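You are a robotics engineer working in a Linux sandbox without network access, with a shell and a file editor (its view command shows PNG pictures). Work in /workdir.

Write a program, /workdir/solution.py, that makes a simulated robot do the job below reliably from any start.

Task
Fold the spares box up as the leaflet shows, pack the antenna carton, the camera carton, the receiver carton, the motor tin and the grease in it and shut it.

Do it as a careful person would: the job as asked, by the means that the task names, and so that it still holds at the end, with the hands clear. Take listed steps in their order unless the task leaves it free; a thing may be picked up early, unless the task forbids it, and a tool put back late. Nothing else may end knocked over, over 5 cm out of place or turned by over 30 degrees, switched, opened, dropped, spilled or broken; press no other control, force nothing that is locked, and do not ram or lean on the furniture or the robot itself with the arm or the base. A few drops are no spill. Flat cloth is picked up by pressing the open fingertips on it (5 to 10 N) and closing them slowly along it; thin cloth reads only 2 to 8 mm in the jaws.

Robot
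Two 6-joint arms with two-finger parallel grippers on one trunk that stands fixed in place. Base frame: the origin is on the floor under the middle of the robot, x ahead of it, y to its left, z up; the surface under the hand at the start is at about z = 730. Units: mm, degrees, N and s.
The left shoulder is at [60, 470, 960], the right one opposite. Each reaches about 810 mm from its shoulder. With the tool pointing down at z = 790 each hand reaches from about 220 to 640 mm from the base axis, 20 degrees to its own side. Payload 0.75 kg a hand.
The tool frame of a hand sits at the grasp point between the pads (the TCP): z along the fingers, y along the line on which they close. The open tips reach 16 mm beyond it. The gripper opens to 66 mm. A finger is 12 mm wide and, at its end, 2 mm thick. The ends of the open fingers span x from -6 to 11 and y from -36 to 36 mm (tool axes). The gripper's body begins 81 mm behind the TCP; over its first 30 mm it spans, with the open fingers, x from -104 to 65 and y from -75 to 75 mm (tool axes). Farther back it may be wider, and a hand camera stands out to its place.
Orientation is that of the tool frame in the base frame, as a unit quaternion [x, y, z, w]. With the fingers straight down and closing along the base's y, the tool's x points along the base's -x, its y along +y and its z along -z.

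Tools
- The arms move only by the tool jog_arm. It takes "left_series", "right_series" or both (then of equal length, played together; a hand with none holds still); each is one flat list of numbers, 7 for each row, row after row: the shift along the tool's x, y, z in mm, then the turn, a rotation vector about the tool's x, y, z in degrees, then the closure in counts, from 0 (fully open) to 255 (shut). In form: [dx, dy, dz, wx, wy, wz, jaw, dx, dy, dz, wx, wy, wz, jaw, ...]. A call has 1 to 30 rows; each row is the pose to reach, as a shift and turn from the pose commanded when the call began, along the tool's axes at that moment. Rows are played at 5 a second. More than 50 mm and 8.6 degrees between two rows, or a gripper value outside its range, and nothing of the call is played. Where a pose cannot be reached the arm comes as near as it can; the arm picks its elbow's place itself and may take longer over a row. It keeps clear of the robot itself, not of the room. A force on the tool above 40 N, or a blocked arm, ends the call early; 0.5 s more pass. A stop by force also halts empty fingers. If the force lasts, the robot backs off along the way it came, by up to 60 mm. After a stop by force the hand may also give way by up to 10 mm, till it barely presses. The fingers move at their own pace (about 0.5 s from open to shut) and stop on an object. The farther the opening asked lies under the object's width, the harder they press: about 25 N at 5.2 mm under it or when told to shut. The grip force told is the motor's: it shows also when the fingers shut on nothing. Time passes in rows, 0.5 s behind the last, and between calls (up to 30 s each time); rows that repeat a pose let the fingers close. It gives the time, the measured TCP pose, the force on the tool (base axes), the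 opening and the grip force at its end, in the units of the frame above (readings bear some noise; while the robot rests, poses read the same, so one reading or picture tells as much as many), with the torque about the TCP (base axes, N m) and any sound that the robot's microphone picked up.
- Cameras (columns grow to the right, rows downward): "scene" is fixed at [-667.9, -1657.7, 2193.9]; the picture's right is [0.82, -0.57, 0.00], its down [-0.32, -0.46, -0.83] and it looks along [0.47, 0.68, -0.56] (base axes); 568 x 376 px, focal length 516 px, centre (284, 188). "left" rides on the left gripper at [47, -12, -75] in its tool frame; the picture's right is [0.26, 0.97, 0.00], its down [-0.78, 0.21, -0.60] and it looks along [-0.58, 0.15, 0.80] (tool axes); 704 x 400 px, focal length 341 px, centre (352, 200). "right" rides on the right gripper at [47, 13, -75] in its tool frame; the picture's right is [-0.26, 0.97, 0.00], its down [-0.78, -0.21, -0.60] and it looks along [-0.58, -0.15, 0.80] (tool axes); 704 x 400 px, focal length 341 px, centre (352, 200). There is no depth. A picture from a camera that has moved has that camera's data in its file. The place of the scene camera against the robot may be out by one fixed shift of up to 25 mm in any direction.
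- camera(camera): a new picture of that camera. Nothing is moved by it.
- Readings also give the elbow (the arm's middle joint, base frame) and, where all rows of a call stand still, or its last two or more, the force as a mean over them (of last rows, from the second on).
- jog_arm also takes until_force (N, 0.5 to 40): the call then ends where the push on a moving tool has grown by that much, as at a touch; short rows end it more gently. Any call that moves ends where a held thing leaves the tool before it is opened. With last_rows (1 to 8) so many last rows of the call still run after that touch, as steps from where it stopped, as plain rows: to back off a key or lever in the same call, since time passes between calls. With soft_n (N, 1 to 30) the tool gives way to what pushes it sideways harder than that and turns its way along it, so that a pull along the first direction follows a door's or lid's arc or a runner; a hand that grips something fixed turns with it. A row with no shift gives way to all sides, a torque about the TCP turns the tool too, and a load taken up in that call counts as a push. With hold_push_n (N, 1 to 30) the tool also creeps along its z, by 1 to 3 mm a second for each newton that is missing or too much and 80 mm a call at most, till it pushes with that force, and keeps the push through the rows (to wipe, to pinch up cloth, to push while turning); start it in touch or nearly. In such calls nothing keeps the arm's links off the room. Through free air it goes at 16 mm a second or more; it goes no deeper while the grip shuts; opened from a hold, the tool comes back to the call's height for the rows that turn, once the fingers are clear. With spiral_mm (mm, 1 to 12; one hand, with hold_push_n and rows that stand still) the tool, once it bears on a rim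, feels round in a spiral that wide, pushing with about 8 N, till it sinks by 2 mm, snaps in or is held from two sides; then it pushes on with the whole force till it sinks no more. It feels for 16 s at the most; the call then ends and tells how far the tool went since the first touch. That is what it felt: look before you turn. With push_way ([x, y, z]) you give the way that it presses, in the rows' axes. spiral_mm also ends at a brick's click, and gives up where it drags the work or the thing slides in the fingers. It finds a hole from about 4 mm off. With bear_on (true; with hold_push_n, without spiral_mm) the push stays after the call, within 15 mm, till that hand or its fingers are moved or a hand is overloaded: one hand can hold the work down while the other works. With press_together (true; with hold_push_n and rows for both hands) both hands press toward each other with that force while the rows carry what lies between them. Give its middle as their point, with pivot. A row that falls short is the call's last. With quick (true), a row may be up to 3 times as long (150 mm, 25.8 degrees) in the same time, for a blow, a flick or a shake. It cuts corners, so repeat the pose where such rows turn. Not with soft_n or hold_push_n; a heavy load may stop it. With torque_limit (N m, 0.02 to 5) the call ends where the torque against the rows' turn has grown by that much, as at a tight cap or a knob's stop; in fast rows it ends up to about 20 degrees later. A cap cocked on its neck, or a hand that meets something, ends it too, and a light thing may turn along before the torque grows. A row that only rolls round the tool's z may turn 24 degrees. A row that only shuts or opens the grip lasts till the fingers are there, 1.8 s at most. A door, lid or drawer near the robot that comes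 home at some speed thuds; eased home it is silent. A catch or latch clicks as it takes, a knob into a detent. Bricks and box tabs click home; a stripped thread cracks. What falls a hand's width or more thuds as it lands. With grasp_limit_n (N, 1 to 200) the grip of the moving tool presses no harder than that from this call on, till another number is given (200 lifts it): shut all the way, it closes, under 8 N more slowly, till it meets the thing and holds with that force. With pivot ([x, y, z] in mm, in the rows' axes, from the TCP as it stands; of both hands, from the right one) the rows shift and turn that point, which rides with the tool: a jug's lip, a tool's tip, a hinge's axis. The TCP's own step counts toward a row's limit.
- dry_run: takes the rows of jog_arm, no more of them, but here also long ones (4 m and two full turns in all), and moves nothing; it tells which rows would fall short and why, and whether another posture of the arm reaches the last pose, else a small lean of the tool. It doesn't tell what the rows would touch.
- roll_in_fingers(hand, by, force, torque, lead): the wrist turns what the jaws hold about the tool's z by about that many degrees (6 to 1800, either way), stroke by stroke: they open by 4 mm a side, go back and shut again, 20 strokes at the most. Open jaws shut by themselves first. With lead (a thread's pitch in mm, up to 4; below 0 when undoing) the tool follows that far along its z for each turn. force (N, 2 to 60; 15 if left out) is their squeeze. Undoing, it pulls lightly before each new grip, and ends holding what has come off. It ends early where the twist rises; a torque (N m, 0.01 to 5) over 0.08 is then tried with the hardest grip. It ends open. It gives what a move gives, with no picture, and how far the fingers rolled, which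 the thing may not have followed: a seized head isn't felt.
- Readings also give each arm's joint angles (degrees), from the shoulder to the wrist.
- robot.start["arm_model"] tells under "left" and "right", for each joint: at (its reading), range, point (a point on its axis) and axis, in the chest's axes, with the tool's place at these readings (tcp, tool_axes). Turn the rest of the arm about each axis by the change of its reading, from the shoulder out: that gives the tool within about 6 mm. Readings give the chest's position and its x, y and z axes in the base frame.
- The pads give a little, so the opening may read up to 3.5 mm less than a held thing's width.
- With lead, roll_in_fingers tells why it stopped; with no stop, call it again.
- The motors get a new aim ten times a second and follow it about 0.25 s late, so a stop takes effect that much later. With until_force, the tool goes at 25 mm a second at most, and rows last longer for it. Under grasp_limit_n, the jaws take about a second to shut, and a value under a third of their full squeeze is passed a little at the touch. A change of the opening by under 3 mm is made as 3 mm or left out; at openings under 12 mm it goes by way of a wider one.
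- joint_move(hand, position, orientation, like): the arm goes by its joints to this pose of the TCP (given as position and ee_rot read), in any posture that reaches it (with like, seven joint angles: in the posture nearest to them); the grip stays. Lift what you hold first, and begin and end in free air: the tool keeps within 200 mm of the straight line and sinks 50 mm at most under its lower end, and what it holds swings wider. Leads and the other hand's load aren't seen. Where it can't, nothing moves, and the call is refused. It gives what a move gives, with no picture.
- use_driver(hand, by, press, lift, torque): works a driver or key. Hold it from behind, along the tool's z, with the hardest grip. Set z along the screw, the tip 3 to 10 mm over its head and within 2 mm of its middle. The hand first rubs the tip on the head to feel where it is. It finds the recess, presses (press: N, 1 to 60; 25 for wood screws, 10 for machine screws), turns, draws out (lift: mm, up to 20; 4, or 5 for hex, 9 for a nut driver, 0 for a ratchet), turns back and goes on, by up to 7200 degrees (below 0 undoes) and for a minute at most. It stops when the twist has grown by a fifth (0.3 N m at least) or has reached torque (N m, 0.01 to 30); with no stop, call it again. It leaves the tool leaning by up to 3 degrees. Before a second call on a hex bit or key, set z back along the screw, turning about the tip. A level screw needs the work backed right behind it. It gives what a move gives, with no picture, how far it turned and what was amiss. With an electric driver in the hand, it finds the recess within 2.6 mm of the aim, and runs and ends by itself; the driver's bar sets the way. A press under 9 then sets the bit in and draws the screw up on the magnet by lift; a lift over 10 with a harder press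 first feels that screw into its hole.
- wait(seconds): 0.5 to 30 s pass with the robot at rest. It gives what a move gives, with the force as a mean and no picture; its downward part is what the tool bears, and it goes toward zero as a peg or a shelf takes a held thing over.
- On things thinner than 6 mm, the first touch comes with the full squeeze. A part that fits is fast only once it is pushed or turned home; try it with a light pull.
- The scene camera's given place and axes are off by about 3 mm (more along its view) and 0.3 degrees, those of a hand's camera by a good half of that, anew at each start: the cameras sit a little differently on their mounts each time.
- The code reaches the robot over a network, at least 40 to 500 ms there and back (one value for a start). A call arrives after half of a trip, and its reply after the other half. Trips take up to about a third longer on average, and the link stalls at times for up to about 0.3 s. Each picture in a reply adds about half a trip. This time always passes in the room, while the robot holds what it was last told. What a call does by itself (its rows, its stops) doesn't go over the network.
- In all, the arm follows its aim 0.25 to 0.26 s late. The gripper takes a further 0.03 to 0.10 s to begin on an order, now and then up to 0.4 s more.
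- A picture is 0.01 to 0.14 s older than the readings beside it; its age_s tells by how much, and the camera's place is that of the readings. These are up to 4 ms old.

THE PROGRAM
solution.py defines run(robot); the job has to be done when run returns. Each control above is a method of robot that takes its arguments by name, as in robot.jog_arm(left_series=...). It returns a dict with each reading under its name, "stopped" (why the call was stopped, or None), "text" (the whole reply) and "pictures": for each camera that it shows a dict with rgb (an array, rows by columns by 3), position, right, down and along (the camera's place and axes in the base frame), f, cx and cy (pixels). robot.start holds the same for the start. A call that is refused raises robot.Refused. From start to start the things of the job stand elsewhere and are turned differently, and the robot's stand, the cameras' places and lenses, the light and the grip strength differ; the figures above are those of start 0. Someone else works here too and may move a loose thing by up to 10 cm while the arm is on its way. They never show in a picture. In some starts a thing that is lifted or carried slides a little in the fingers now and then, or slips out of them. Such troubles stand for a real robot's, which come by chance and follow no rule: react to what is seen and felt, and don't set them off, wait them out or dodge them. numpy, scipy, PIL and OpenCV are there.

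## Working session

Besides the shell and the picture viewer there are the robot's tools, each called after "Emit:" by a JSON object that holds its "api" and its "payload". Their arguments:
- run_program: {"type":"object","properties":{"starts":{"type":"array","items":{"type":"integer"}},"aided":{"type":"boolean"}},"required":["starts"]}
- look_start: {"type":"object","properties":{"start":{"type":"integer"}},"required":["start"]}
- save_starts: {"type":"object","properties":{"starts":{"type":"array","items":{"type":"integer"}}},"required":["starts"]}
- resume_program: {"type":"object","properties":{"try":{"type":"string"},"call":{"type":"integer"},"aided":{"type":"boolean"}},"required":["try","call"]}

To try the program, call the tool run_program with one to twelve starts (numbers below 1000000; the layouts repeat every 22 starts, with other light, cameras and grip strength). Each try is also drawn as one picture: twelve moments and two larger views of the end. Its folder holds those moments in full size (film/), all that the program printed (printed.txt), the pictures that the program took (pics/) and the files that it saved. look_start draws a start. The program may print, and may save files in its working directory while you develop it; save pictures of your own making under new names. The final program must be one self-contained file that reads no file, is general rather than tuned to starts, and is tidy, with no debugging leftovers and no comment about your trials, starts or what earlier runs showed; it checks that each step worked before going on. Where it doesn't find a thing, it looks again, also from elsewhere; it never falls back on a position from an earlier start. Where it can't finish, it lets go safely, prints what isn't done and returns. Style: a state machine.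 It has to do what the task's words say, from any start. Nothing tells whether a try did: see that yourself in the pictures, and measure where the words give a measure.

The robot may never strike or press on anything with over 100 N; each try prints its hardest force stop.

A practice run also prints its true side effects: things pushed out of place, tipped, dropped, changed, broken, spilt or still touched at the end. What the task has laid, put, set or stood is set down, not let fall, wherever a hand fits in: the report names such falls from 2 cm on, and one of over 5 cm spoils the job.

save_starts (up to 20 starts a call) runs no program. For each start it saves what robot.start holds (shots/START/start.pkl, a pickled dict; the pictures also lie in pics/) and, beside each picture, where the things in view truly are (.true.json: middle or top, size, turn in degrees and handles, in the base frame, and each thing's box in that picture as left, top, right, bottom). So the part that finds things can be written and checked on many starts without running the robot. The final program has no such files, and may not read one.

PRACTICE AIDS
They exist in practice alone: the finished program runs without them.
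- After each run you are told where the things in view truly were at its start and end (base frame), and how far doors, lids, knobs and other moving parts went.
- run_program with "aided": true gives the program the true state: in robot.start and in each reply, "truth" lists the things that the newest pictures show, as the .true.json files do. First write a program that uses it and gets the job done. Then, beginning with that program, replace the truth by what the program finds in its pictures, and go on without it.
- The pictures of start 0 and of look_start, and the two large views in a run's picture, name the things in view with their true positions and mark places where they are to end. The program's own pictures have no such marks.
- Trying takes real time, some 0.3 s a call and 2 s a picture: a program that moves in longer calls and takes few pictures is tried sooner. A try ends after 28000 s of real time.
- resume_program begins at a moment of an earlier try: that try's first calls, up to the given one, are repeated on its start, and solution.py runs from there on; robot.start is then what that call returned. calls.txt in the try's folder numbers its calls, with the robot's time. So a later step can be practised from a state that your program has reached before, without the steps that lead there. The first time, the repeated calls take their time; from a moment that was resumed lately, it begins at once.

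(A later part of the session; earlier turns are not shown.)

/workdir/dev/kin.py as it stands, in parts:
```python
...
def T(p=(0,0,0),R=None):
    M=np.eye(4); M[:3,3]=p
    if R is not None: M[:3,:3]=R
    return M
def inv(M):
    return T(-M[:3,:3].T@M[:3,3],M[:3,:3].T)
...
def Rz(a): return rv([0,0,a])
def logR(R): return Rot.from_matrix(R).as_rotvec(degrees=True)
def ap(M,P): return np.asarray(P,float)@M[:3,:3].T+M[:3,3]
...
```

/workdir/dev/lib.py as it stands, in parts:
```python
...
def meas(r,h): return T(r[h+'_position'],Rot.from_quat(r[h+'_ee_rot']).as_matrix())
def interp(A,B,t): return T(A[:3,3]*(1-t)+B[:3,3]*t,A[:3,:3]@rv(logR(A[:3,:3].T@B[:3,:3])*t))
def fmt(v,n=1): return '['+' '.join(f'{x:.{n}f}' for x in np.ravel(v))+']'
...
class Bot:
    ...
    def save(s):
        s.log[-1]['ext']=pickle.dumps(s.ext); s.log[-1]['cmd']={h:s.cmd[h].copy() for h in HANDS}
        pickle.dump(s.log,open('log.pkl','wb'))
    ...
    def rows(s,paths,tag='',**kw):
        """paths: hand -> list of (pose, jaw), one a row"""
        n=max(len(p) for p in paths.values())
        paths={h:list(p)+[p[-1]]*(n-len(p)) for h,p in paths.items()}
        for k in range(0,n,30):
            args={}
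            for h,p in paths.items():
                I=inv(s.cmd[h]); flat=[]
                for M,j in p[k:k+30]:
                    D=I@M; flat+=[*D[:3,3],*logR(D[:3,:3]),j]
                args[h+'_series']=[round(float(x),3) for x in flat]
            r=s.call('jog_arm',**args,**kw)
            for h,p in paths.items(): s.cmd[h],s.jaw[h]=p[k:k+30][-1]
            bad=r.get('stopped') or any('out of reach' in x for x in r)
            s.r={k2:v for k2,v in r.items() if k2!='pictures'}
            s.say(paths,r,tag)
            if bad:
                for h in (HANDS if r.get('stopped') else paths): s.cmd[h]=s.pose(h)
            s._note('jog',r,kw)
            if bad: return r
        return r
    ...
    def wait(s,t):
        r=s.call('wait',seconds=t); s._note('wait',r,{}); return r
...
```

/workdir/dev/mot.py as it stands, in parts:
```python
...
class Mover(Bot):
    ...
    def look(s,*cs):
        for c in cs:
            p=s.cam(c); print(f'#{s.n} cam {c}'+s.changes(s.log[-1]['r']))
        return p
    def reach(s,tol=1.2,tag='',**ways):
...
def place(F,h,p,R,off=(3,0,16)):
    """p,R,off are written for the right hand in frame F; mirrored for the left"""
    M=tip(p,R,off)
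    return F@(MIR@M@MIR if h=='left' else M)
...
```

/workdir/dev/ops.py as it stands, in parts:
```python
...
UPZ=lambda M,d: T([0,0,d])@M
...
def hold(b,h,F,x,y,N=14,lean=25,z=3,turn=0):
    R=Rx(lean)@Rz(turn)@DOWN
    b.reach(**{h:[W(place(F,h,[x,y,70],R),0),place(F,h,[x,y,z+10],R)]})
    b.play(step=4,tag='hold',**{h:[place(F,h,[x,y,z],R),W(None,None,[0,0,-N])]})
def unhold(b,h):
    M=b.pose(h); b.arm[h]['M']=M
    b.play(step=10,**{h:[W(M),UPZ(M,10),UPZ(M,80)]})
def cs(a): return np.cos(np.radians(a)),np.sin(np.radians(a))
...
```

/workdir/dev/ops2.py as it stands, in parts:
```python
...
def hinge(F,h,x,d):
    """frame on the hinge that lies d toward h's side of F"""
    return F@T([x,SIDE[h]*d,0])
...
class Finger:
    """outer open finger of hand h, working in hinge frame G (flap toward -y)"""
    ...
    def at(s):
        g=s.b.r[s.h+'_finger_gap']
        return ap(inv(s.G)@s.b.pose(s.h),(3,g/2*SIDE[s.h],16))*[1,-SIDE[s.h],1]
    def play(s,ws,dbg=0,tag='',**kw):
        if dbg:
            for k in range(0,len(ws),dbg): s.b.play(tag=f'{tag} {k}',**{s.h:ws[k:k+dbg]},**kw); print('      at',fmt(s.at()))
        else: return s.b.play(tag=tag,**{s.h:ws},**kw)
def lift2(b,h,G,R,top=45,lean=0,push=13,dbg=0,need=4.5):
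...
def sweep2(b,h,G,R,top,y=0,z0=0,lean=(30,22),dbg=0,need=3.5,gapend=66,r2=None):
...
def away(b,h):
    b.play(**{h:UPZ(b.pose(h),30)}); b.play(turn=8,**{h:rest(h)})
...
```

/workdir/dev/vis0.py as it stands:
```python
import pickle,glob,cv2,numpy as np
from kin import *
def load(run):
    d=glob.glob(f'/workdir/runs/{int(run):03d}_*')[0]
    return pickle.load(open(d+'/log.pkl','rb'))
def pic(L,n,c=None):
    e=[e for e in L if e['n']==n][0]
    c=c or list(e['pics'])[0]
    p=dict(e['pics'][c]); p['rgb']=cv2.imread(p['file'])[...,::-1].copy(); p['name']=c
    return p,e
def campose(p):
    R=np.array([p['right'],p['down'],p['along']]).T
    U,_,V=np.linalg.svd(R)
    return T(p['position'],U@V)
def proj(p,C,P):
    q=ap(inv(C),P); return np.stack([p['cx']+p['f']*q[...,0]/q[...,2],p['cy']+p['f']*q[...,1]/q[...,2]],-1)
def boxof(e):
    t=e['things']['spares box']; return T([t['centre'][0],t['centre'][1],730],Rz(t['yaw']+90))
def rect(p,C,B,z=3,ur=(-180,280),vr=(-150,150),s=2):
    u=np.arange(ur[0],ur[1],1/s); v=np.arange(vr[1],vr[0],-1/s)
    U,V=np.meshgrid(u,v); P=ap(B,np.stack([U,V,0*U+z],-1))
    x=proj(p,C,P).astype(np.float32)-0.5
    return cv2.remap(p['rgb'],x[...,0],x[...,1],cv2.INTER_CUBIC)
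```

View /workdir/dev/v.png

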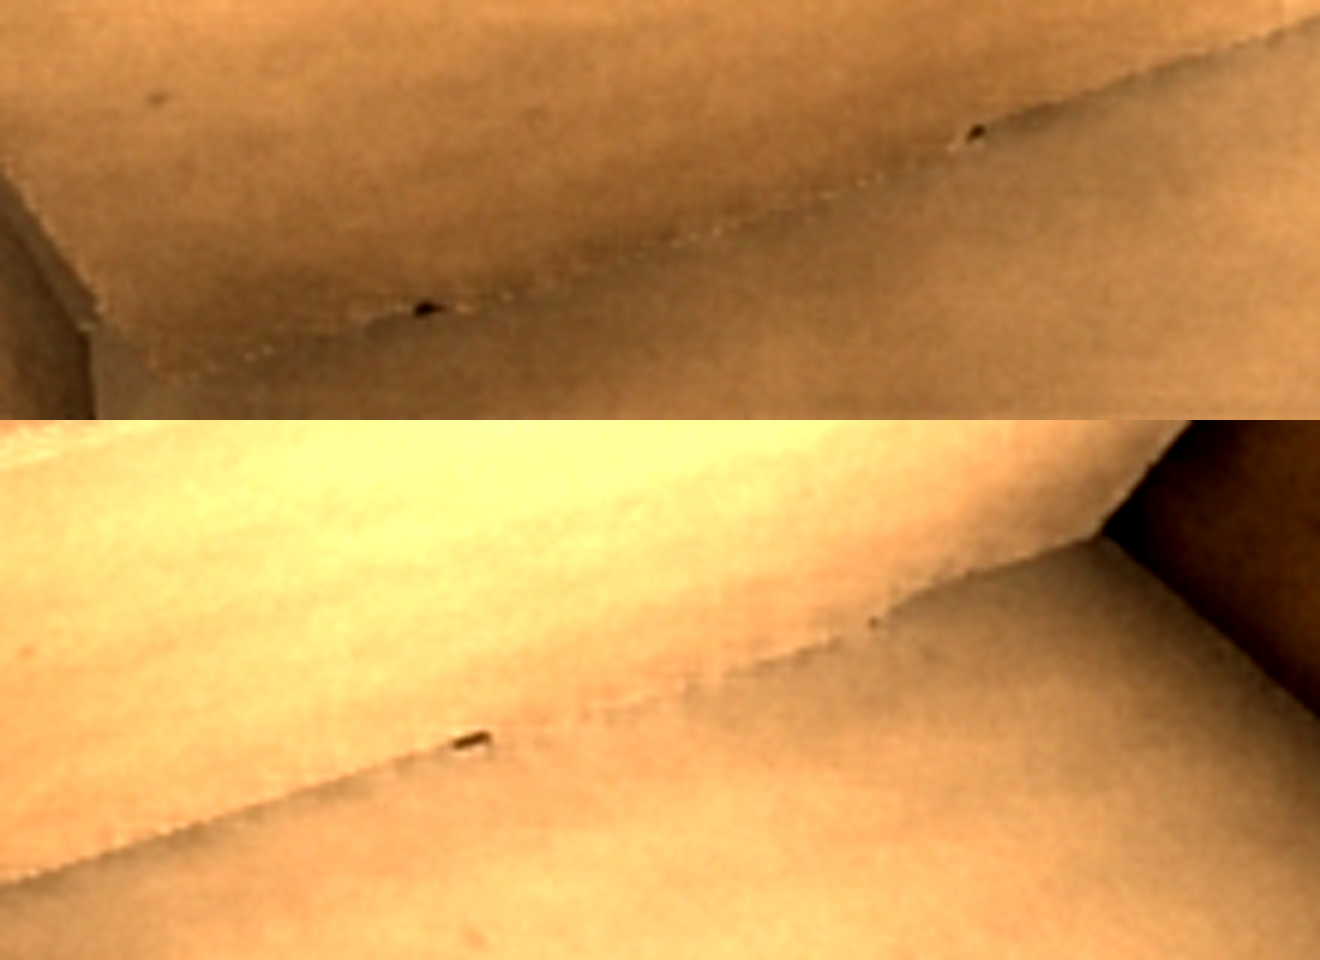

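```bash
cd /workdir; cat > solution.py <<'E'
import sys; sys.path.insert(0,'/workdir/dev')
from ops2 import *
def run(robot):
    b=Mover(robot,('033_start6',249))
    try:
        h='right'; G=hinge(b.box()@T(R=Rz(-90)),h,0,61.5); f=Finger(b,h,G)
        def B(y,z,lean,gap,fy=0,fz=0,x=0):
            return W(place(G,h,[x,y,z],Rx(lean)@DOWN,(3,gap/2+1,16)),gap,vec(G,h,[0,fy,fz]))
        def go(tag,*ws,**kw):
            r=f.play(list(ws),0,tag,step=5,**kw); print('     ',fmt(f.at()),r['right_grasp_force'],[b.things['spares box '+n]['now'] for n in ('front wall','wall top','inner wall')], r['text'][-100:] if 'click' in r['text'] else '')
        for N in (18,12,8):
            go(f'lim{N}',*[B(5,6,1,0)]*4,opts=dict(grasp_limit_n=N))
        go('open',B(16,8,2,24),B(16,8,2,24),B(16,14,2,24),opts=dict(grasp_limit_n=200))
        go('touch',B(10,14,2,24,-3,0),B(10,14,2,24,-3,0))
        go('push',B(9,14,2,24,-10,0),B(9,14,2,24,-10,0))
        go('push',B(9,14,2,24,-16,0),B(9,14,2,24,-16,0))
        go('push',B(9,14,2,24,-16,-8),B(9,14,2,24,-16,-8))
        go('push',B(9,14,2,24,-16,-14),B(9,14,2,24,-16,-14))
        go('off',B(9,12,2,24),B(16,12,2,24),B(16,60,2,24))
    finally: b.save()
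E
```

```text
(no output)
```

Emit:
{"api": "resume_program", "payload": {"try": "033_start6", "call": 249, "aided": true}}

```text
start 6: the program ran to its end; ended at 504 s after 10 calls; force stops 0; side effects: spares box is still touched; picture: runs/037_start6/film.png
truly, at the start (base frame, mm): spares box middle [322.0, 60.0, 731.0], turned -90.0 degrees; antenna carton middle [547.0, -234.0, 740.0], turned 53.0 degrees; spares box inside top [324.0, 60.0, 733.0], turned -90.0 degrees; camera carton middle [442.0, 286.0, 740.0], turned 54.0 degrees; receiver carton middle [334.0, 242.0, 739.0], turned 167.0 degrees; motor tin middle [316.0, -153.0, 741.0], turned -92.0 degrees; grease middle [427.0, -118.0, 740.0], turned 28.0 degrees; spares box right side middle [321.0, -49.0, 731.0], turned to 0.0 degrees (shut 90.0, open 0.0); spares box right back ear middle [405.0, -50.0, 731.0], turned to 0.0 degrees (shut 90.0, open 0.0); spares box right front ear middle [235.0, -49.0, 731.0], turned to -0.0 degrees (shut 90.0, open 0.0); spares box left side middle [323.0, 169.0, 731.0], turned to 0.0 degrees (shut 90.0, open 0.0); spares box left back ear middle [406.0, 168.0, 731.0], turned to 0.0 degrees (shut 90.0, open 0.0); spares box right lid wing middle [487.0, -40.0, 731.0], turned to 0.0 degrees (shut 90.0, open 0.0); spares box left front ear middle [236.0, 169.0, 731.0], turned to -0.0 degrees (shut 90.0, open 0.0); spares box back wall middle [406.0, 59.0, 731.0], turned to -0.0 degrees (shut 90.0, open 0.0); spares box left lid wing middle [489.0, 157.0, 731.0], turned to 0.0 degrees (shut 90.0, open 0.0)
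truly, at the end (base frame, mm): spares box middle [340.0, -35.0, 731.0], turned -1.0 degrees; antenna carton middle [547.0, -234.0, 740.0], turned 53.0 degrees; spares box inside top [340.0, -33.0, 733.0], turned -1.0 degrees; camera carton middle [487.0, 301.0, 740.0], turned 53.0 degrees; receiver carton middle [495.0, 382.0, 739.0], turned 166.0 degrees; motor tin middle [440.0, -332.0, 741.0], turned -92.0 degrees; grease middle [509.0, -333.0, 740.0], turned 27.0 degrees; spares box wall top middle [340.0, -94.0, 777.0], turned to 79.7 degrees (shut 90.0, open 0.0); spares box inner wall middle [340.0, -90.0, 756.0], turned to 99.2 degrees (shut 90.0, open 0.0); spares box front wall middle [340.0, -97.0, 754.0], turned to 89.5 degrees (shut 90.0, open 0.0); spares box back wall middle [341.0, 49.0, 731.0], turned to 0.2 degrees (shut 90.0, open 0.0); spares box left back ear middle [279.0, 29.0, 754.0], turned to 77.3 degrees (shut 90.0, open 0.0); spares box right back ear middle [402.0, 27.0, 754.0], turned to 80.4 degrees (shut 90.0, open 0.0); spares box left side middle [253.0, -34.0, 754.0], turned to 89.2 degrees (shut 90.0, open 0.0); spares box right side middle [427.0, -36.0, 754.0], turned to 89.7 degrees (shut 90.0, open 0.0); spares box lid middle [342.0, 128.0, 732.0], turned to -0.2 degrees (shut 90.0, open 0.0)
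truly, parts that move: spares box right side turns from 90 (shut) to 0 (open) degrees: 0 at the start, 0 to 89.8 on the way, 89.7 at the end; spares box right back ear turns from 90 (shut) to 0 (open) degrees: 0 at the start, 0 to 80.4 on the way, 80.4 at the end; spares box right front ear turns from 90 (shut) to 0 (open) degrees: -0 at the start, -0 to -0 on the way, -0 at the end; spares box left side turns from 90 (shut) to 0 (open) degrees: 0 at the start, 0 to 89.4 on the way, 89.2 at the end; spares box left back ear turns from 90 (shut) to 0 (open) degrees: 0 at the start, 0 to 77.3 on the way, 77.3 at the end; spares box right lid wing turns from 90 (shut) to 0 (open) degrees: 0 at the start, 0 to 0 on the way, 0 at the end; spares box left front ear turns from 90 (shut) to 0 (open) degrees: -0 at the start, -0 to -0 on the way, -0 at the end; spares box back wall turns from 90 (shut) to 0 (open) degrees: -0 at the start, -0 to 0.2 on the way, 0.2 at the end
#250 lim18 |R e=[0.1 0.2 -1.2] F=[-1 -4 7] g=9 WT=71
      [0.1 -0.3 4.8] 18.6 [89.9, 70.9, 109.2] 
#251 lim12 |R e=[0.1 0.2 -1.2] F=[-1 -2 7] g=9
      [0.1 -0.3 4.8] 12.5 [89.9, 71.0, 109.1] 
#252 lim8 |R e=[0.2 0.2 -1.2] F=[-0 -2 6] g=9
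      [0.2 -0.4 4.8] 9.4 [89.9, 71.3, 108.8] 
#253 open |R e=[-2.1 -1.1 -3.6] F=[4 6 -5] g=24 IW=105 WT=74
      [-2.1 -10.1 9.5] 0.0 [89.6, 73.7, 105.0] 
#254 touch |R e=[-2.1 -0.5 -5.1] F=[5 12 -7] g=24 WT=76
      [-2.1 -15.8 8.0] 2.2 [89.7, 75.6, 104.7] 
#255 push |R e=[-2.3 -0.8 -5.0] F=[4 16 -6] g=26
      [-2.3 -17.7 8.1] 5.1 [89.7, 75.6, 104.7] 
#256 push |R e=[-2.9 -2.7 -4.6] F=[4 20 -3] g=26 box=[341 -34 731]@89
      [-2.8 -19.9 8.6] 6.9 [89.7, 75.8, 104.5] 
#257 push |R e=[-3.1 -3.7 -4.9] F=[-1 16 4] g=26 box=[340 -35 731]@89 IW=104
      [-2.9 -21.2 8.3] 7.3 [89.7, 76.5, 103.9] 
#258 push |R e=[-3.1 -4.0 -5.2] F=[1 17 9] g=27 IW=102 WT=79
      [-2.9 -21.5 8.0] 8.1 [89.6, 78.6, 101.8] 
#259 off |R e=[-1.2 0.8 -2.8] F=[1 1 -5] g=24 WT=80 IW=99
      [-1.3 -8.2 56.3] 0.0 [89.5, 79.7, 99.2]
```

```bash
cd /workdir; cat > solution.py <<'E'
import sys; sys.path.insert(0,'/workdir/dev')
from ops2 import *
def run(robot):
    b=Mover(robot,('037_start6',259))
    try:
        h='right'; G=hinge(b.box()@T(R=Rz(-90)),h,0,61.5); f=Finger(b,h,G)
        def B(y,z,lean,gap,fy=0,fz=0,x=0):
            return W(place(G,h,[x,y,z],Rx(lean)@DOWN,(3,gap/2+1,16)),gap,vec(G,h,[0,fy,fz]))
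        def go(tag,*ws,**kw):
            r=f.play(list(ws),0,tag,step=5,**kw); print('     ',fmt(f.at()),r['right_grasp_force'],[b.things['spares box '+n]['now'] for n in ('front wall','wall top','inner wall')], r['text'][-100:] if 'click' in r['text'] else '')
        y=7
        go('over',B(y,60,0,0),B(y,60,0,0),B(y,53,0,0))
        for N in (4,8,13,20):
            go('press',B(y,49,0,0,0,-N),B(y,49,0,0,0,-N))
        go('off',B(y,50,0,0),B(y,70,0,0))
        unhold(b,'left'); b.wait(3)
        go('x',B(y,90,0,0))
    finally: b.save()
E
```

```text
(no output)
```

Emit:
{"api": "resume_program", "payload": {"try": "037_start6", "call": 259, "aided": true}}

```text
start 6: the program ran to its end; ended at 520 s after 9 calls; force stops 0; side effects: none; picture: runs/038_start6/film.png
truly, at the start (base frame, mm): spares box middle [322.0, 60.0, 731.0], turned -90.0 degrees; antenna carton middle [547.0, -234.0, 740.0], turned 53.0 degrees; spares box inside top [324.0, 60.0, 733.0], turned -90.0 degrees; camera carton middle [442.0, 286.0, 740.0], turned 54.0 degrees; receiver carton middle [334.0, 242.0, 739.0], turned 167.0 degrees; motor tin middle [316.0, -153.0, 741.0], turned -92.0 degrees; grease middle [427.0, -118.0, 740.0], turned 28.0 degrees; spares box right side middle [321.0, -49.0, 731.0], turned to 0.0 degrees (shut 90.0, open 0.0); spares box right back ear middle [405.0, -50.0, 731.0], turned to 0.0 degrees (shut 90.0, open 0.0); spares box right front ear middle [235.0, -49.0, 731.0], turned to -0.0 degrees (shut 90.0, open 0.0); spares box left side middle [323.0, 169.0, 731.0], turned to 0.0 degrees (shut 90.0, open 0.0); spares box left back ear middle [406.0, 168.0, 731.0], turned to 0.0 degrees (shut 90.0, open 0.0);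 spares box right lid wing middle [487.0, -40.0, 731.0], turned to 0.0 degrees (shut 90.0, open 0.0); spares box left front ear middle [236.0, 169.0, 731.0], turned to -0.0 degrees (shut 90.0, open 0.0); spares box back wall middle [406.0, 59.0, 731.0], turned to -0.0 degrees (shut 90.0, open 0.0); spares box left lid wing middle [489.0, 157.0, 731.0], turned to 0.0 degrees (shut 90.0, open 0.0)
truly, at the end (base frame, mm): spares box middle [341.0, -36.0, 731.0], turned -1.0 degrees; antenna carton middle [547.0, -234.0, 740.0], turned 53.0 degrees; spares box inside top [341.0, -34.0, 733.0], turned -1.0 degrees; camera carton middle [487.0, 301.0, 740.0], turned 53.0 degrees; receiver carton middle [495.0, 382.0, 739.0], turned 166.0 degrees; motor tin middle [440.0, -332.0, 741.0], turned -92.0 degrees; grease middle [509.0, -333.0, 740.0], turned 27.0 degrees; spares box wall top middle [340.0, -94.0, 776.0], turned to 90.8 degrees (shut 90.0, open 0.0); spares box inner wall middle [340.0, -90.0, 754.0], turned to 88.3 degrees (shut 90.0, open 0.0); spares box front wall middle [340.0, -98.0, 754.0], turned to 89.3 degrees (shut 90.0, open 0.0); spares box right back ear middle [403.0, 26.0, 754.0], turned to 80.4 degrees (shut 90.0, open 0.0); spares box left back ear middle [279.0, 29.0, 754.0], turned to 77.3 degrees (shut 90.0, open 0.0); spares box back wall middle [342.0, 48.0, 732.0], turned to 0.1 degrees (shut 90.0, open 0.0); spares box right side middle [427.0, -37.0, 754.0], turned to 89.7 degrees (shut 90.0, open 0.0); spares box left side middle [254.0, -35.0, 754.0], turned to 89.3 degrees (shut 90.0, open 0.0); spares box lid middle [343.0, 127.0, 732.0], turned to -0.1 degrees (shut 90.0, open 0.0)
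truly, parts that move: spares box right side turns from 90 (shut) to 0 (open) degrees: 0 at the start, 0 to 89.8 on the way, 89.7 at the end; spares box right back ear turns from 90 (shut) to 0 (open) degrees: 0 at the start, 0 to 80.4 on the way, 80.4 at the end; spares box right front ear turns from 90 (shut) to 0 (open) degrees: -0 at the start, -0 to -0 on the way, -0 at the end; spares box left side turns from 90 (shut) to 0 (open) degrees: 0 at the start, 0 to 89.4 on the way, 89.3 at the end; spares box left back ear turns from 90 (shut) to 0 (open) degrees: 0 at the start, 0 to 77.3 on the way, 77.3 at the end; spares box right lid wing turns from 90 (shut) to 0 (open) degrees: 0 at the start, 0 to 0 on the way, 0 at the end; spares box left front ear turns from 90 (shut) to 0 (open) degrees: -0 at the start, -0 to -0 on the way, -0 at the end; spares box back wall turns from 90 (shut) to 0 (open) degrees: -0 at the start, -0 to 0.2 on the way, 0.1 at the end
#260 over |R e=[-0.2 0.0 -2.0] F=[1 0 3] g=0
      [-0.2 6.0 51.0] 23.4 [89.5, 79.7, 99.2] 
#261 press |R e=[-1.0 -0.7 -0.8] F=[-3 -3 12] g=0 !!heard: click, click WT=82 IW=98
      [-1.0 5.3 48.2] 23.2 [89.8, 81.5, 97.5] 003], [0.0, 1.0, 0.0], [-0.0003, 0.0, 1.0]]
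heard: click, click
stops so far: 1, the hardest at 40 N
#262 press |R e=[-1.0 -0.6 -1.0] F=[-2 -4 17] g=0 WT=84 IW=96
      [-1.0 5.4 48.0] 23.6 [89.7, 83.6, 95.5] 
#263 press |R e=[-1.0 0.1 -1.6] F=[2 2 22] g=0 WT=88 IW=92
      [-1.0 6.2 47.4] 23.8 [90.6, 87.5, 91.5] 
#264 press |R e=[-1.0 0.1 -1.9] F=[2 1 29] g=0 WT=90 IW=89
      [-1.0 6.2 47.1] 23.5 [90.4, 90.0, 89.0] 
#265 off |R e=[-0.0 0.5 -1.8] F=[0 2 -4] g=0
      [-0.1 6.5 68.2] 23.1 [89.3, 90.8, 88.3] 
#268 x |R e=[-0.1 0.0 -2.9] F=[1 1 -6] g=0 box=[341 -36 731]@89
      [-0.2 5.9 87.1] 23.2 [89.3, 90.8, 88.3]
```

```bash
cd /workdir
cat > dev/clear.py <<'E'
import numpy as np
from kin import *
def boxpts(lo,hi,s=6):
    ax=[np.linspace(l,h,max(2,int((h-l)/s)+1)) for l,h in zip(lo,hi)]
    P=np.stack(np.meshgrid(*ax,indexing='ij'),-1).reshape(-1,3)
    return P[((P==lo)|(P==hi)).any(1)]
def handpts(h,gap):
    P=[]
    for z in np.r_[np.arange(17,-48,-3.),-55,-62,-70]:
        t=min(1,(17-z)/64)
        for s in (1,-1):
            Q=boxpts(np.array([-2-25*t,gap/2+5*t,z]),np.array([9+22*t,gap/2+2+24*t,z]),4); Q[:,1]*=s; P.append(Q)
    c=-12 if h=='left' else 12
    for lo,hi in (([-23,-77,-98],[25,77,-72]),([-104,-22,-145],[-55,22,-95]),([47,c-18,-90],[66,c+18,-67]),([-35,-35,-210],[35,35,-98])):
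        P.append(boxpts(np.array(lo,float),np.array(hi,float)))
    return np.vstack(P)
def gapbetween(A,B):
    from scipy.spatial import cKDTree
    d,i=cKDTree(A).query(B); k=d.argmin(); return d[k],B[k]
E
cat >> dev/ops2.py <<'E'
def carry(b,h,F2,at='left'):
    """pinch a wall of the locked tray and move the box to F2"""
    F=b.box()
    L={'left':tip([0,86,28],DOWN),'right':tip([0,-86,28],DOWN),'front':tip([-57.7,0,28],Rz(-90)@DOWN)}[at]
    b.reach(turn=8,**{h:[W(UPZ(F@L,60),36),UPZ(F@L,25)]})
    b.play(step=10,tag='pinch',**{h:[W(F@L),W(None,0),W(None,0),W(None,0)]})
    b.play(step=15,turn=6,tag='carry',**{h:[interp(F,F2,t)@L for t in np.linspace(0,1,7)[1:]]})
    b.play(step=10,tag='free',**{h:[W(F2@L,36),W(F2@L,36),W(UPZ(F2@L,60))]})
E
cat > solution.py <<'E'
import sys; sys.path.insert(0,'/workdir/dev')
from ops2 import *
def run(robot):
    b=Mover(robot,('038_start6',268))
    try:
        away(b,'right')
        carry(b,'left',T([290,0,730]))
        F=b.box()
        hold(b,'left',F,170,-18,N=18,lean=34)
        G=hinge(F,'right',174,80.5)
        y,z0=lift2(b,'right',G,36.5,lean=14,push=15,need=6)
        if b.things['spares box right lid wing']['now']<10: y,z0=lift2(b,'right',G,36.5,lean=14,push=15,need=6)
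        sweep2(b,'right',G,36.5,172,y,z0,gapend=14,need=5)
        away(b,'right'); unhold(b,'left'); away(b,'left')
        carry(b,'right',T([335,-110,730],Rz(90)),'right')
        F=b.box()@T(R=Rz(-90))
        hold(b,'right',F,35,188,N=18,lean=34)
        G=hinge(F,'left',-30,220)
        y,z0=lift2(b,'left',G,37,lean=14,push=16,need=7)
    finally: b.save()
E
```

```text
(no output)
```

Emit:
{"api": "resume_program", "payload": {"try": "038_start6", "call": 268, "aided": true}}

```text
start 6: the program ran to its end; ended at 612 s after 40 calls; force stops 0; side effects: spares box lid is still touched; picture: runs/039_start6/film.png
truly, at the start (base frame, mm): spares box middle [322.0, 60.0, 731.0], turned -90.0 degrees; antenna carton middle [547.0, -234.0, 740.0], turned 53.0 degrees; spares box inside top [324.0, 60.0, 733.0], turned -90.0 degrees; camera carton middle [442.0, 286.0, 740.0], turned 54.0 degrees; receiver carton middle [334.0, 242.0, 739.0], turned 167.0 degrees; motor tin middle [316.0, -153.0, 741.0], turned -92.0 degrees; grease middle [427.0, -118.0, 740.0], turned 28.0 degrees; spares box right side middle [321.0, -49.0, 731.0], turned to 0.0 degrees (shut 90.0, open 0.0); spares box right back ear middle [405.0, -50.0, 731.0], turned to 0.0 degrees (shut 90.0, open 0.0); spares box right front ear middle [235.0, -49.0, 731.0], turned to -0.0 degrees (shut 90.0, open 0.0); spares box left side middle [323.0, 169.0, 731.0], turned to 0.0 degrees (shut 90.0, open 0.0); spares box left back ear middle [406.0, 168.0, 731.0], turned to 0.0 degrees (shut 90.0, open 0.0); spares box right lid wing middle [487.0, -40.0, 731.0], turned to 0.0 degrees (shut 90.0, open 0.0); spares box left front ear middle [236.0, 169.0, 731.0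], turned to -0.0 degrees (shut 90.0, open 0.0); spares box back wall middle [406.0, 59.0, 731.0], turned to -0.0 degrees (shut 90.0, open 0.0); spares box left lid wing middle [489.0, 157.0, 731.0], turned to 0.0 degrees (shut 90.0, open 0.0)
truly, at the end (base frame, mm): spares box middle [371.0, -118.0, 732.0], turned 7.0 degrees; antenna carton middle [547.0, -234.0, 740.0], turned 53.0 degrees; spares box inside top [371.0, -117.0, 733.0], turned 7.0 degrees; camera carton middle [487.0, 301.0, 740.0], turned 53.0 degrees; receiver carton middle [495.0, 382.0, 739.0], turned 166.0 degrees; motor tin middle [440.0, -332.0, 741.0], turned -92.0 degrees; grease middle [509.0, -333.0, 740.0], turned 27.0 degrees; spares box lid middle [352.0, 44.0, 731.0], turned to 0.1 degrees (shut 90.0, open 0.0); spares box right lid wing middle [433.0, 56.0, 748.0], turned to 93.2 degrees (shut 90.0, open 0.0); spares box lid flap middle [344.0, 117.0, 737.0], turned to 17.8 degrees (shut 90.0, open 0.0); spares box back wall middle [361.0, -35.0, 732.0], turned to -0.1 degrees (shut 90.0, open 0.0); spares box right back ear middle [425.0, -49.0, 754.0], turned to 80.3 degrees (shut 90.0, open 0.0); spares box left lid wing middle [271.0, 37.0, 748.0], turned to 91.4 degrees (shut 90.0, open 0.0); spares box left back ear middle [302.0, -62.0, 754.0], turned to 77.2 degrees (shut 90.0, open 0.0); spares box right side middle [457.0, -108.0, 754.0], turned to 89.7 degrees (shut 90.0, open 0.0); spares box left side middle [285.0, -128.0, 754.0], turned to 89.2 degrees (shut 90.0, open 0.0)
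truly, parts that move: spares box right side turns from 90 (shut) to 0 (open) degrees: 0 at the start, 0 to 89.7 on the way, 89.7 at the end; spares box right back ear turns from 90 (shut) to 0 (open) degrees: 0 at the start, 0 to 80.4 on the way, 80.3 at the end; spares box right front ear turns from 90 (shut) to 0 (open) degrees: -0 at the start, -0 to -0 on the way, -0 at the end; spares box left side turns from 90 (shut) to 0 (open) degrees: 0 at the start, 0 to 89.3 on the way, 89.2 at the end; spares box left back ear turns from 90 (shut) to 0 (open) degrees: 0 at the start, 0 to 77.3 on the way, 77.2 at the end; spares box right lid wing turns from 90 (shut) to 0 (open) degrees: 0 at the start, 0 to 172 on the way, 93.2 at the end; spares box left front ear turns from 90 (shut) to 0 (open) degrees: -0 at the start, -0 to -0 on the way, -0 at the end; spares box back wall turns from 90 (shut) to 0 (open) degrees: -0 at the start, -0.1 to 0.2 on the way, -0.1 at the end
#274 pinch |L e=[0.9 -0.0 2.9] F=[0 0 4] g=2 box=[344 -36 731]@90
#275 carry |L e=[3.2 -3.6 4.2] F=[4 -6 -4] g=2 box=[294 -5 732]@0
#276 free |L e=[1.2 -2.8 4.8] F=[0 0 -4] g=36
#280 hold |L e=[3.5 -2.3 1.0] F=[5 -4 22] g=0
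   table z 0.1 edge at [1.7 -0.2 -0.1]
#285 lift |R e=[-15.0 16.5 -7.2] F=[12 4 -8] g=66 box=[294 -3 732]@0 RW=65
   r=20.6 a=64
#286 let go |R e=[0.1 -0.4 -4.0] F=[10 4 -5] g=66 RW=33
#289 sweep 172 |R e=[-6.1 1.9 -0.6] F=[-14 -13 18] g=15 box=[295 -3 732]@0 RW=172
#290 back |R e=[-0.8 -1.3 -4.4] F=[0 1 -5] g=64 RW=93
#297 pinch |R e=[-0.8 0.8 -0.3] F=[1 0 6] g=2 box=[298 -4 731]@-2
#298 carry |R e=[0.3 -0.1 0.0] F=[-7 -6 2] g=2 box=[334 -108 732]@87
#299 free |R e=[-0.3 -1.2 -2.8] F=[-0 1 -5] g=36
#301 hold |R e=[0.2 1.2 -1.1] F=[-3 -5 30] g=0 box=[335 -107 732]@87
   table z 0.2 edge at [-0.4 4.6 2.3]
#307 lift |L e=[-11.9 -19.5 7.9] F=[4 -6 -5] g=66 box=[371 -118 732]@97 FLAP=18
   r=33.8 a=81
#308 let go |L e=[1.1 -1.7 3.3] F=[5 -5 -3] g=66
```

```bash
cd /workdir; cat >> dev/ops2.py <<'E'
def hold2(b,h,F,x,y,N=16,lean=30,z=3,gap=66,turn=90):
    R=Rx(lean)@Rz(turn)@DOWN
    b.reach(turn=8,**{h:[W(place(F,h,[x,y,70],R),gap),place(F,h,[x,y,z+10],R)]})
    b.play(step=4,tag='hold',**{h:[place(F,h,[x,y,z],R),W(None,None,[0,0,-N])]})
E
cat > /tmp/a.py <<'E'
import sys; sys.path.insert(0,'/workdir/dev')
from ops2 import *
from clear import *
F=T([335,-110,730])
for turn in (90,-90):
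  for lean in (25,34):
    for u in (165,180,190):
        M=place(F,'right',[0,u,3],Rx(lean)@Rz(turn)@DOWN); q=ik('right',M)
        A=ap(M,handpts('right',66)); out=[]
        G=hinge(F,'left',0,220)
        for y,z,l,g in ((-46,0,14,66),(-37,0,14,66),(-26,26,25,66),(-12,24,25,66),(0,26,22,66),(12,24,22,40),(22,14,22,14),(26,7,22,14),(0,26,22,30),(-12,24,25,30)):
            N=place(G,'left',[0,y,z],Rx(l)@DOWN,(3,-g/2,16)); out.append(gapbetween(A,ap(N,handpts('left',g)))[0])
        L=ap(inv(F),A); low=L[L[:,1]<72]
        print(turn,lean,u,fmt(q,0),'clear',fmt(out,0),'low over tray',low[:,2].min().round())
E
python3 /tmp/a.py
```

```text
90 25 165 [58 51 74 23 35 -49] clear [1 0 1 0 0 1 1 0 0 1] low over tray 59.0
90 25 180 [59 53 69 21 38 -46] clear [1 1 0 0 0 0 0 1 0 0] low over tray 160.0
90 25 190 [59 55 66 20 39 -44] clear [2 1 1 0 0 0 1 1 0 1] low over tray 183.0
90 34 165 [56 49 82 45 26 -71] clear [12 7 1 0 1 1 0 1 1 1] low over tray 37.0
90 34 180 [57 51 78 41 28 -66] clear [4 3 0 1 0 0 1 1 1 1] low over tray 56.0
90 34 190 [58 52 75 39 29 -63] clear [3 1 1 0 1 0 1 2 1 1] low over tray 121.0
-90 25 165 [57 51 76 24 35 130] clear [3 2 1 0 0 1 3 2 5 19] low over tray 58.0
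-90 25 180 [58 53 71 22 37 133] clear [0 1 1 1 1 1 0 1 1 6] low over tray 58.0
-90 25 190 [59 54 68 21 38 135] clear [1 1 1 1 1 1 1 1 1 2] low over tray 58.0
-90 34 165 [56 49 83 46 26 107] clear [11 5 17 4 1 1 3 2 19 32] low over tray 35.0
-90 34 180 [57 51 79 43 27 112] clear [3 2 3 2 0 0 2 2 6 21] low over tray 35.0
-90 34 190 [57 52 76 40 28 115] clear [2 2 1 1 1 1 1 1 1 12] low over tray 35.0
```

```bash
cd /workdir; cat >> dev/ops2.py <<'E'
def sweep3(b,h,G,R,top,y=0,z0=0,dbg=0,need=6,a0=15):
    """closed fingers"""
    f=Finger(b,h,G); r2=R*0.72
    b.reach(**{h:[f.w(y-R-16,z0+25,33,gap=0),f.w(y-R-10,z0+2,33,gap=0)]})
    def A(a):
        r=np.interp(a,[0,30,70],[R-2,R-9,r2]); c,s_=cs(a); ft=need*np.interp(a,[10,90,180],[0,0.8,1.3])
        return f.w(y-r*c-3.5*s_,z0+1.5+r*s_-1.5*c,np.interp(a,[70,150],[33,18]),ft*s_,ft*c,0)
    f.play([A(a) for a in list(np.arange(2,top,8.))+[top]],dbg,f'sweep {top}',step=5,hold=0 if dbg else 2)
    back=[A(a) for a in np.arange(top-10,top*0.5,-12)]
    for w in back: w.F*=0
    f.play(back+[f.w(y-R*0.6,R*0.8,30,gap=0),f.w(y-R*0.6,R+30,25,gap=0)],0,'back',step=8)
E
cat > solution.py <<'E'
import sys; sys.path.insert(0,'/workdir/dev')
from ops2 import *
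def run(robot):
    b=Mover(robot,('039_start6',308))
    try:
        away(b,'left'); unhold(b,'right'); away(b,'right')
        carry(b,'right',T([335,-110,730],Rz(90)),'right')
        F=b.box()@T(R=Rz(-90))
        hold(b,'right',F,0,180,N=16,lean=34)
        G=hinge(F,'left',0,220)
        sweep3(b,'left',G,37,172,need=7,dbg=4)
        away(b,'left'); unhold(b,'right'); away(b,'right')
        carry(b,'right',T([335,-20,730],Rz(90)),'right')
        b.look('scene')
    finally: b.save()
E
```

```text
(no output)
```

Emit:
{"api": "resume_program", "payload": {"try": "039_start6", "call": 308, "aided": true}}

```text
start 6: the program crashed; ended at 671 s after 30 calls; force stops 2, the hardest at 40 N; side effects: none; picture: runs/040_start6/film.png
truly, at the start (base frame, mm): spares box middle [322.0, 60.0, 731.0], turned -90.0 degrees; antenna carton middle [547.0, -234.0, 740.0], turned 53.0 degrees; spares box inside top [324.0, 60.0, 733.0], turned -90.0 degrees; camera carton middle [442.0, 286.0, 740.0], turned 54.0 degrees; receiver carton middle [334.0, 242.0, 739.0], turned 167.0 degrees; motor tin middle [316.0, -153.0, 741.0], turned -92.0 degrees; grease middle [427.0, -118.0, 740.0], turned 28.0 degrees; spares box right side middle [321.0, -49.0, 731.0], turned to 0.0 degrees (shut 90.0, open 0.0); spares box right back ear middle [405.0, -50.0, 731.0], turned to 0.0 degrees (shut 90.0, open 0.0); spares box right front ear middle [235.0, -49.0, 731.0], turned to -0.0 degrees (shut 90.0, open 0.0); spares box left side middle [323.0, 169.0, 731.0], turned to 0.0 degrees (shut 90.0, open 0.0); spares box left back ear middle [406.0, 168.0, 731.0], turned to 0.0 degrees (shut 90.0, open 0.0); spares box right lid wing middle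 [487.0, -40.0, 731.0], turned to 0.0 degrees (shut 90.0, open 0.0); spares box left front ear middle [236.0, 169.0, 731.0], turned to -0.0 degrees (shut 90.0, open 0.0); spares box back wall middle [406.0, 59.0, 731.0], turned to -0.0 degrees (shut 90.0, open 0.0); spares box left lid wing middle [489.0, 157.0, 731.0], turned to 0.0 degrees (shut 90.0, open 0.0)
truly, at the end (base frame, mm): spares box middle [348.0, -116.0, 732.0], turned -4.0 degrees; antenna carton middle [547.0, -234.0, 740.0], turned 53.0 degrees; spares box inside top [348.0, -114.0, 733.0], turned -4.0 degrees; camera carton middle [487.0, 301.0, 740.0], turned 53.0 degrees; receiver carton middle [495.0, 382.0, 739.0], turned 166.0 degrees; grease middle [509.0, -333.0, 740.0], turned 27.0 degrees; spares box wall top middle [345.0, -174.0, 776.0], turned to 90.7 degrees (shut 90.0, open 0.0); spares box front wall middle [344.0, -178.0, 754.0], turned to 89.3 degrees (shut 90.0, open 0.0); spares box inner wall middle [345.0, -171.0, 754.0], turned to 88.4 degrees (shut 90.0, open 0.0); spares box lid flap middle [362.0, 112.0, 748.0], turned to 62.1 degrees (shut 90.0, open 0.0); race tray middle [268.0, -380.0, 742.0], turned -90.0 degrees; spares box left side middle [262.0, -111.0, 754.0], turned to 89.2 degrees (shut 90.0, open 0.0); spares box right side middle [435.0, -121.0, 754.0], turned to 89.6 degrees (shut 90.0, open 0.0); spares box left lid wing middle [277.0, 55.0, 748.0], turned to 91.4 degrees (shut 90.0, open 0.0); spares box left back ear middle [290.0, -48.0, 754.0], turned to 77.2 degrees (shut 90.0, open 0.0); spares box right back ear middle [414.0, -57.0, 754.0], turned to 80.3 degrees (shut 90.0, open 0.0)
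truly, parts that move: spares box right side turns from 90 (shut) to 0 (open) degrees: 0 at the start, 0 to 89.7 on the way, 89.6 at the end; spares box right back ear turns from 90 (shut) to 0 (open) degrees: 0 at the start, 0 to 80.4 on the way, 80.3 at the end; spares box right front ear turns from 90 (shut) to 0 (open) degrees: -0 at the start, -0 to -0 on the way, -0 at the end; spares box left side turns from 90 (shut) to 0 (open) degrees: 0 at the start, 0 to 89.3 on the way, 89.2 at the end; spares box left back ear turns from 90 (shut) to 0 (open) degrees: 0 at the start, 0 to 77.3 on the way, 77.2 at the end; spares box right lid wing turns from 90 (shut) to 0 (open) degrees: 0 at the start, 0 to 172 on the way, 93.2 at the end; spares box left front ear turns from 90 (shut) to 0 (open) degrees: -0 at the start, -0 to -0 on the way, -0 at the end; spares box back wall turns from 90 (shut) to 0 (open) degrees: -0 at the start, -0.1 to 0.1 on the way, -0 at the end
#317 pinch |R e=[-0.7 -1.6 0.0] F=[3 2 5] g=2 box=[369 -115 732]@95
#318 carry |R e=[0.5 -1.0 0.1] F=[9 8 -3] g=2 box=[335 -106 732]@87
#319 free |R e=[-0.9 0.2 0.2] F=[2 1 -5] g=36
#322 hold |R e=[0.8 -0.4 -0.9] F=[-4 -7 26] g=0 box=[335 -106 731]@87
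#326 sweep 172 0 |L e=[1.4 7.8 -1.4] F=[-3 8 -4] g=0 box=[335 -106 732]@87 FLAP=32
      at [1.0 -35.4 11.4]
#327 sweep 172 4 |L e=[1.1 -1.2 4.2] F=[-1 4 -4] g=0 FLAP=72
      at [1.2 -16.0 28.0]
#328 sweep 172 8 |L e=[0.8 -2.5 2.8] F=[-2 5 -1] g=0 FLAP=99
      at [1.1 -0.9 31.0]
#329 sweep 172 12 |L e=[1.1 0.2 3.9] F=[-6 14 11] g=0 FLAP=121
      at [1.3 11.0 28.8]
#330 sweep 172 16 |L e=[0.0 0.0 0.0] F=[4 -3 1] g=0 STOPPED stopped in row 4 (left hand): the force on the tool passed its limit a box=[341 -109 732]@87 FLAP=109
      at [14.9 8.9 30.9]
#331 sweep 172 20 |L e=[0.0 0.0 0.0] F=[2 -1 2] g=0 STOPPED stopped in row 7 (left hand): the force on the tool passed its limit a box=[347 -115 732]@86 FLAP=105
      at [25.5 12.3 31.2]
#332 back |L e=[-0.6 0.9 -1.3] F=[-0 -0 -4] g=0 box=[348 -116 732]@86 FLAP=62
Traceback (most recent call last):
  File "solution.py", line 13, in run
    carry(b,'right',T([335,-20,730],Rz(90)),'right')
    ~~~~~^^^^^^^^^^^^^^^^^^^^^^^^^^^^^^^^^^^^^^^^^^^
  File "/workdir/dev/ops2.py", line 168, in carry
    b.reach(turn=8,**{h:[W(UPZ(F@L,60),36),UPZ(F@L,25)]})
    ~~~~~~~^^^^^^^^^^^^^^^^^^^^^^^^^^^^^^^^^^^^^^^^^^^^^^
  File "/workdir/dev/mot.py", line 83, in reach
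    r=s.play(free=True,**kw,**ways)
  File "/workdir/dev/mot.py", line 47, in play
    r=s.rows(paths,tag=tag,**opts)
  File "/workdir/dev/lib.py", line 60, in rows
    r=s.call('jog_arm',**args,**kw)
  File "/workdir/dev/lib.py", line 32, in call
    r=getattr(s.robot,kind)(**kw); s.n+=1
Refused: row 1 steps farther than a row can; nothing moved
```

```bash
cd /workdir; cat > /tmp/a.py <<'E'
import sys; sys.path.insert(0,'/workdir/dev')
from ops2 import *
from clear import *
from vis0 import load
L=load(40)
for e in L:
    if 326<=e['n']<=332:
        r=e['last']; A=ap(meas(r,'left'),handpts('left',r['left_finger_gap'])); B=ap(meas(r,'right'),handpts('right',r['right_finger_gap']))
        d,p=gapbetween(A,B); print(e['n'],round(d,1),'right-tool',fmt(ap(inv(meas(r,'right')),p),0),'left-tool',fmt(ap(inv(meas(r,'left')),p),0), r.get('stopped'))
E
python3 /tmp/a.py
python3 - <<'E'
import re
s=open('/workdir/dev/lib.py').read()
old="        paths={h:list(p)+[p[-1]]*(n-len(p)) for h,p in paths.items()}\n"
new=old+"""        out={h:[] for h in paths}; cur={h:(s.cmd[h],s.jaw[h]) for h in paths}
        for i in range(n):
            m=1
            for h in paths:
                D=inv(cur[h][0])@paths[h][i][0]
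                m=max(m,int(np.ceil(max(np.linalg.norm(D[:3,3])/48,np.linalg.norm(logR(D[:3,:3]))/8.4))))
            for h in paths:
                out[h]+=[(interp(cur[h][0],paths[h][i][0],k/m),paths[h][i][1]) for k in range(1,m+1)]; cur[h]=paths[h][i]
        paths=out; n=max(len(p) for p in paths.values())
"""
assert old in s
open('/workdir/dev/lib.py','w').write(s.replace(old,new))
E
```

```text
326 44.4 right-tool [25 77 -72] left-tool [26 -109 -41] None
327 36.0 right-tool [25 77 -78] left-tool [25 -90 -39] None
328 17.5 right-tool [25 77 -92] left-tool [25 -83 -56] None
329 2.5 right-tool [-23 77 -98] left-tool [-25 -71 -73] None
330 2.8 right-tool [-23 77 -98] left-tool [-26 -71 -72] stopped in row 4 (left hand): the force on the tool passed its limit at 40 N (the readings are from after the stop) (hand on the other arm); the commanded pose is now the measured one
331 2.4 right-tool [19 77 -92] left-tool [15 -65 -72] stopped in row 7 (left hand): the force on the tool passed its limit at 40 N (the readings are from after the stop) (hand on the other arm); the commanded pose is now the measured one
332 52.9 right-tool [25 77 -98] left-tool [-0 -96 -23] None
```

```bash
cd /workdir
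cat >> dev/ops2.py <<'E'
def stop(b,h,F,z=36,lean=35,N=0):
    """F: frame with -y toward the front of the box"""
    G=hinge(F,h,0,63); f=Finger(b,h,G)
    b.reach(turn=8,**{h:[f.w(-25,90,lean,gap=0),f.w(-14,z,lean,gap=0)]})
    f.play([f.w(-4,z,lean,gap=0)],0,'stop',step=4)
E
cat > solution.py <<'E'
import sys; sys.path.insert(0,'/workdir/dev')
from ops2 import *
def run(robot):
    b=Mover(robot,('040_start6',332))
    try:
        away(b,'left'); unhold(b,'right'); away(b,'right')
        carry(b,'right',T([335,-20,730],Rz(90)),'right')
        F=b.box()@T(R=Rz(-90))
        stop(b,'right',F)
        h='left'; G=hinge(F,h,0,62); f=Finger(b,h,G)
        def A(a,r,lean,ft,fr=0):
            c,s_=cs(a); return f.w(-r*c-2*s_,1.5+r*s_-2*c,lean,ft*s_+fr*c,ft*c-fr*s_,0)
        b.reach(**{h:[f.w(-200,60,33,gap=0),f.w(-195,2,33,gap=0)]})
        f.play([f.w(-165,2,33,gap=0),f.w(-160,2,33,3,0,gap=0)],0,'touch',step=6)
        f.play([A(a,np.interp(a,[0,10,50,90],[159,156,140,90]),np.interp(a,[40,90],[33,42]),2,3*(a<20)) for a in np.arange(3,91,4.35)],3,'raise',step=10)
        def Lw(a,r,lean,ft,fr=0):
            c,s_=cs(a); return f.w(r*s_-2*c,47+r*c+2*s_,lean,ft*c-fr*s_,-ft*s_-fr*c,0)
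        f.play([Lw(a,np.interp(a,[0,60,90],[43,55,65]),np.interp(a,[0,60],[42,30]),6) for a in np.arange(5,91,5.)],2,'lid',step=10)
        b.look('scene')
    finally: b.save()
E
```

```text
(no output)
```

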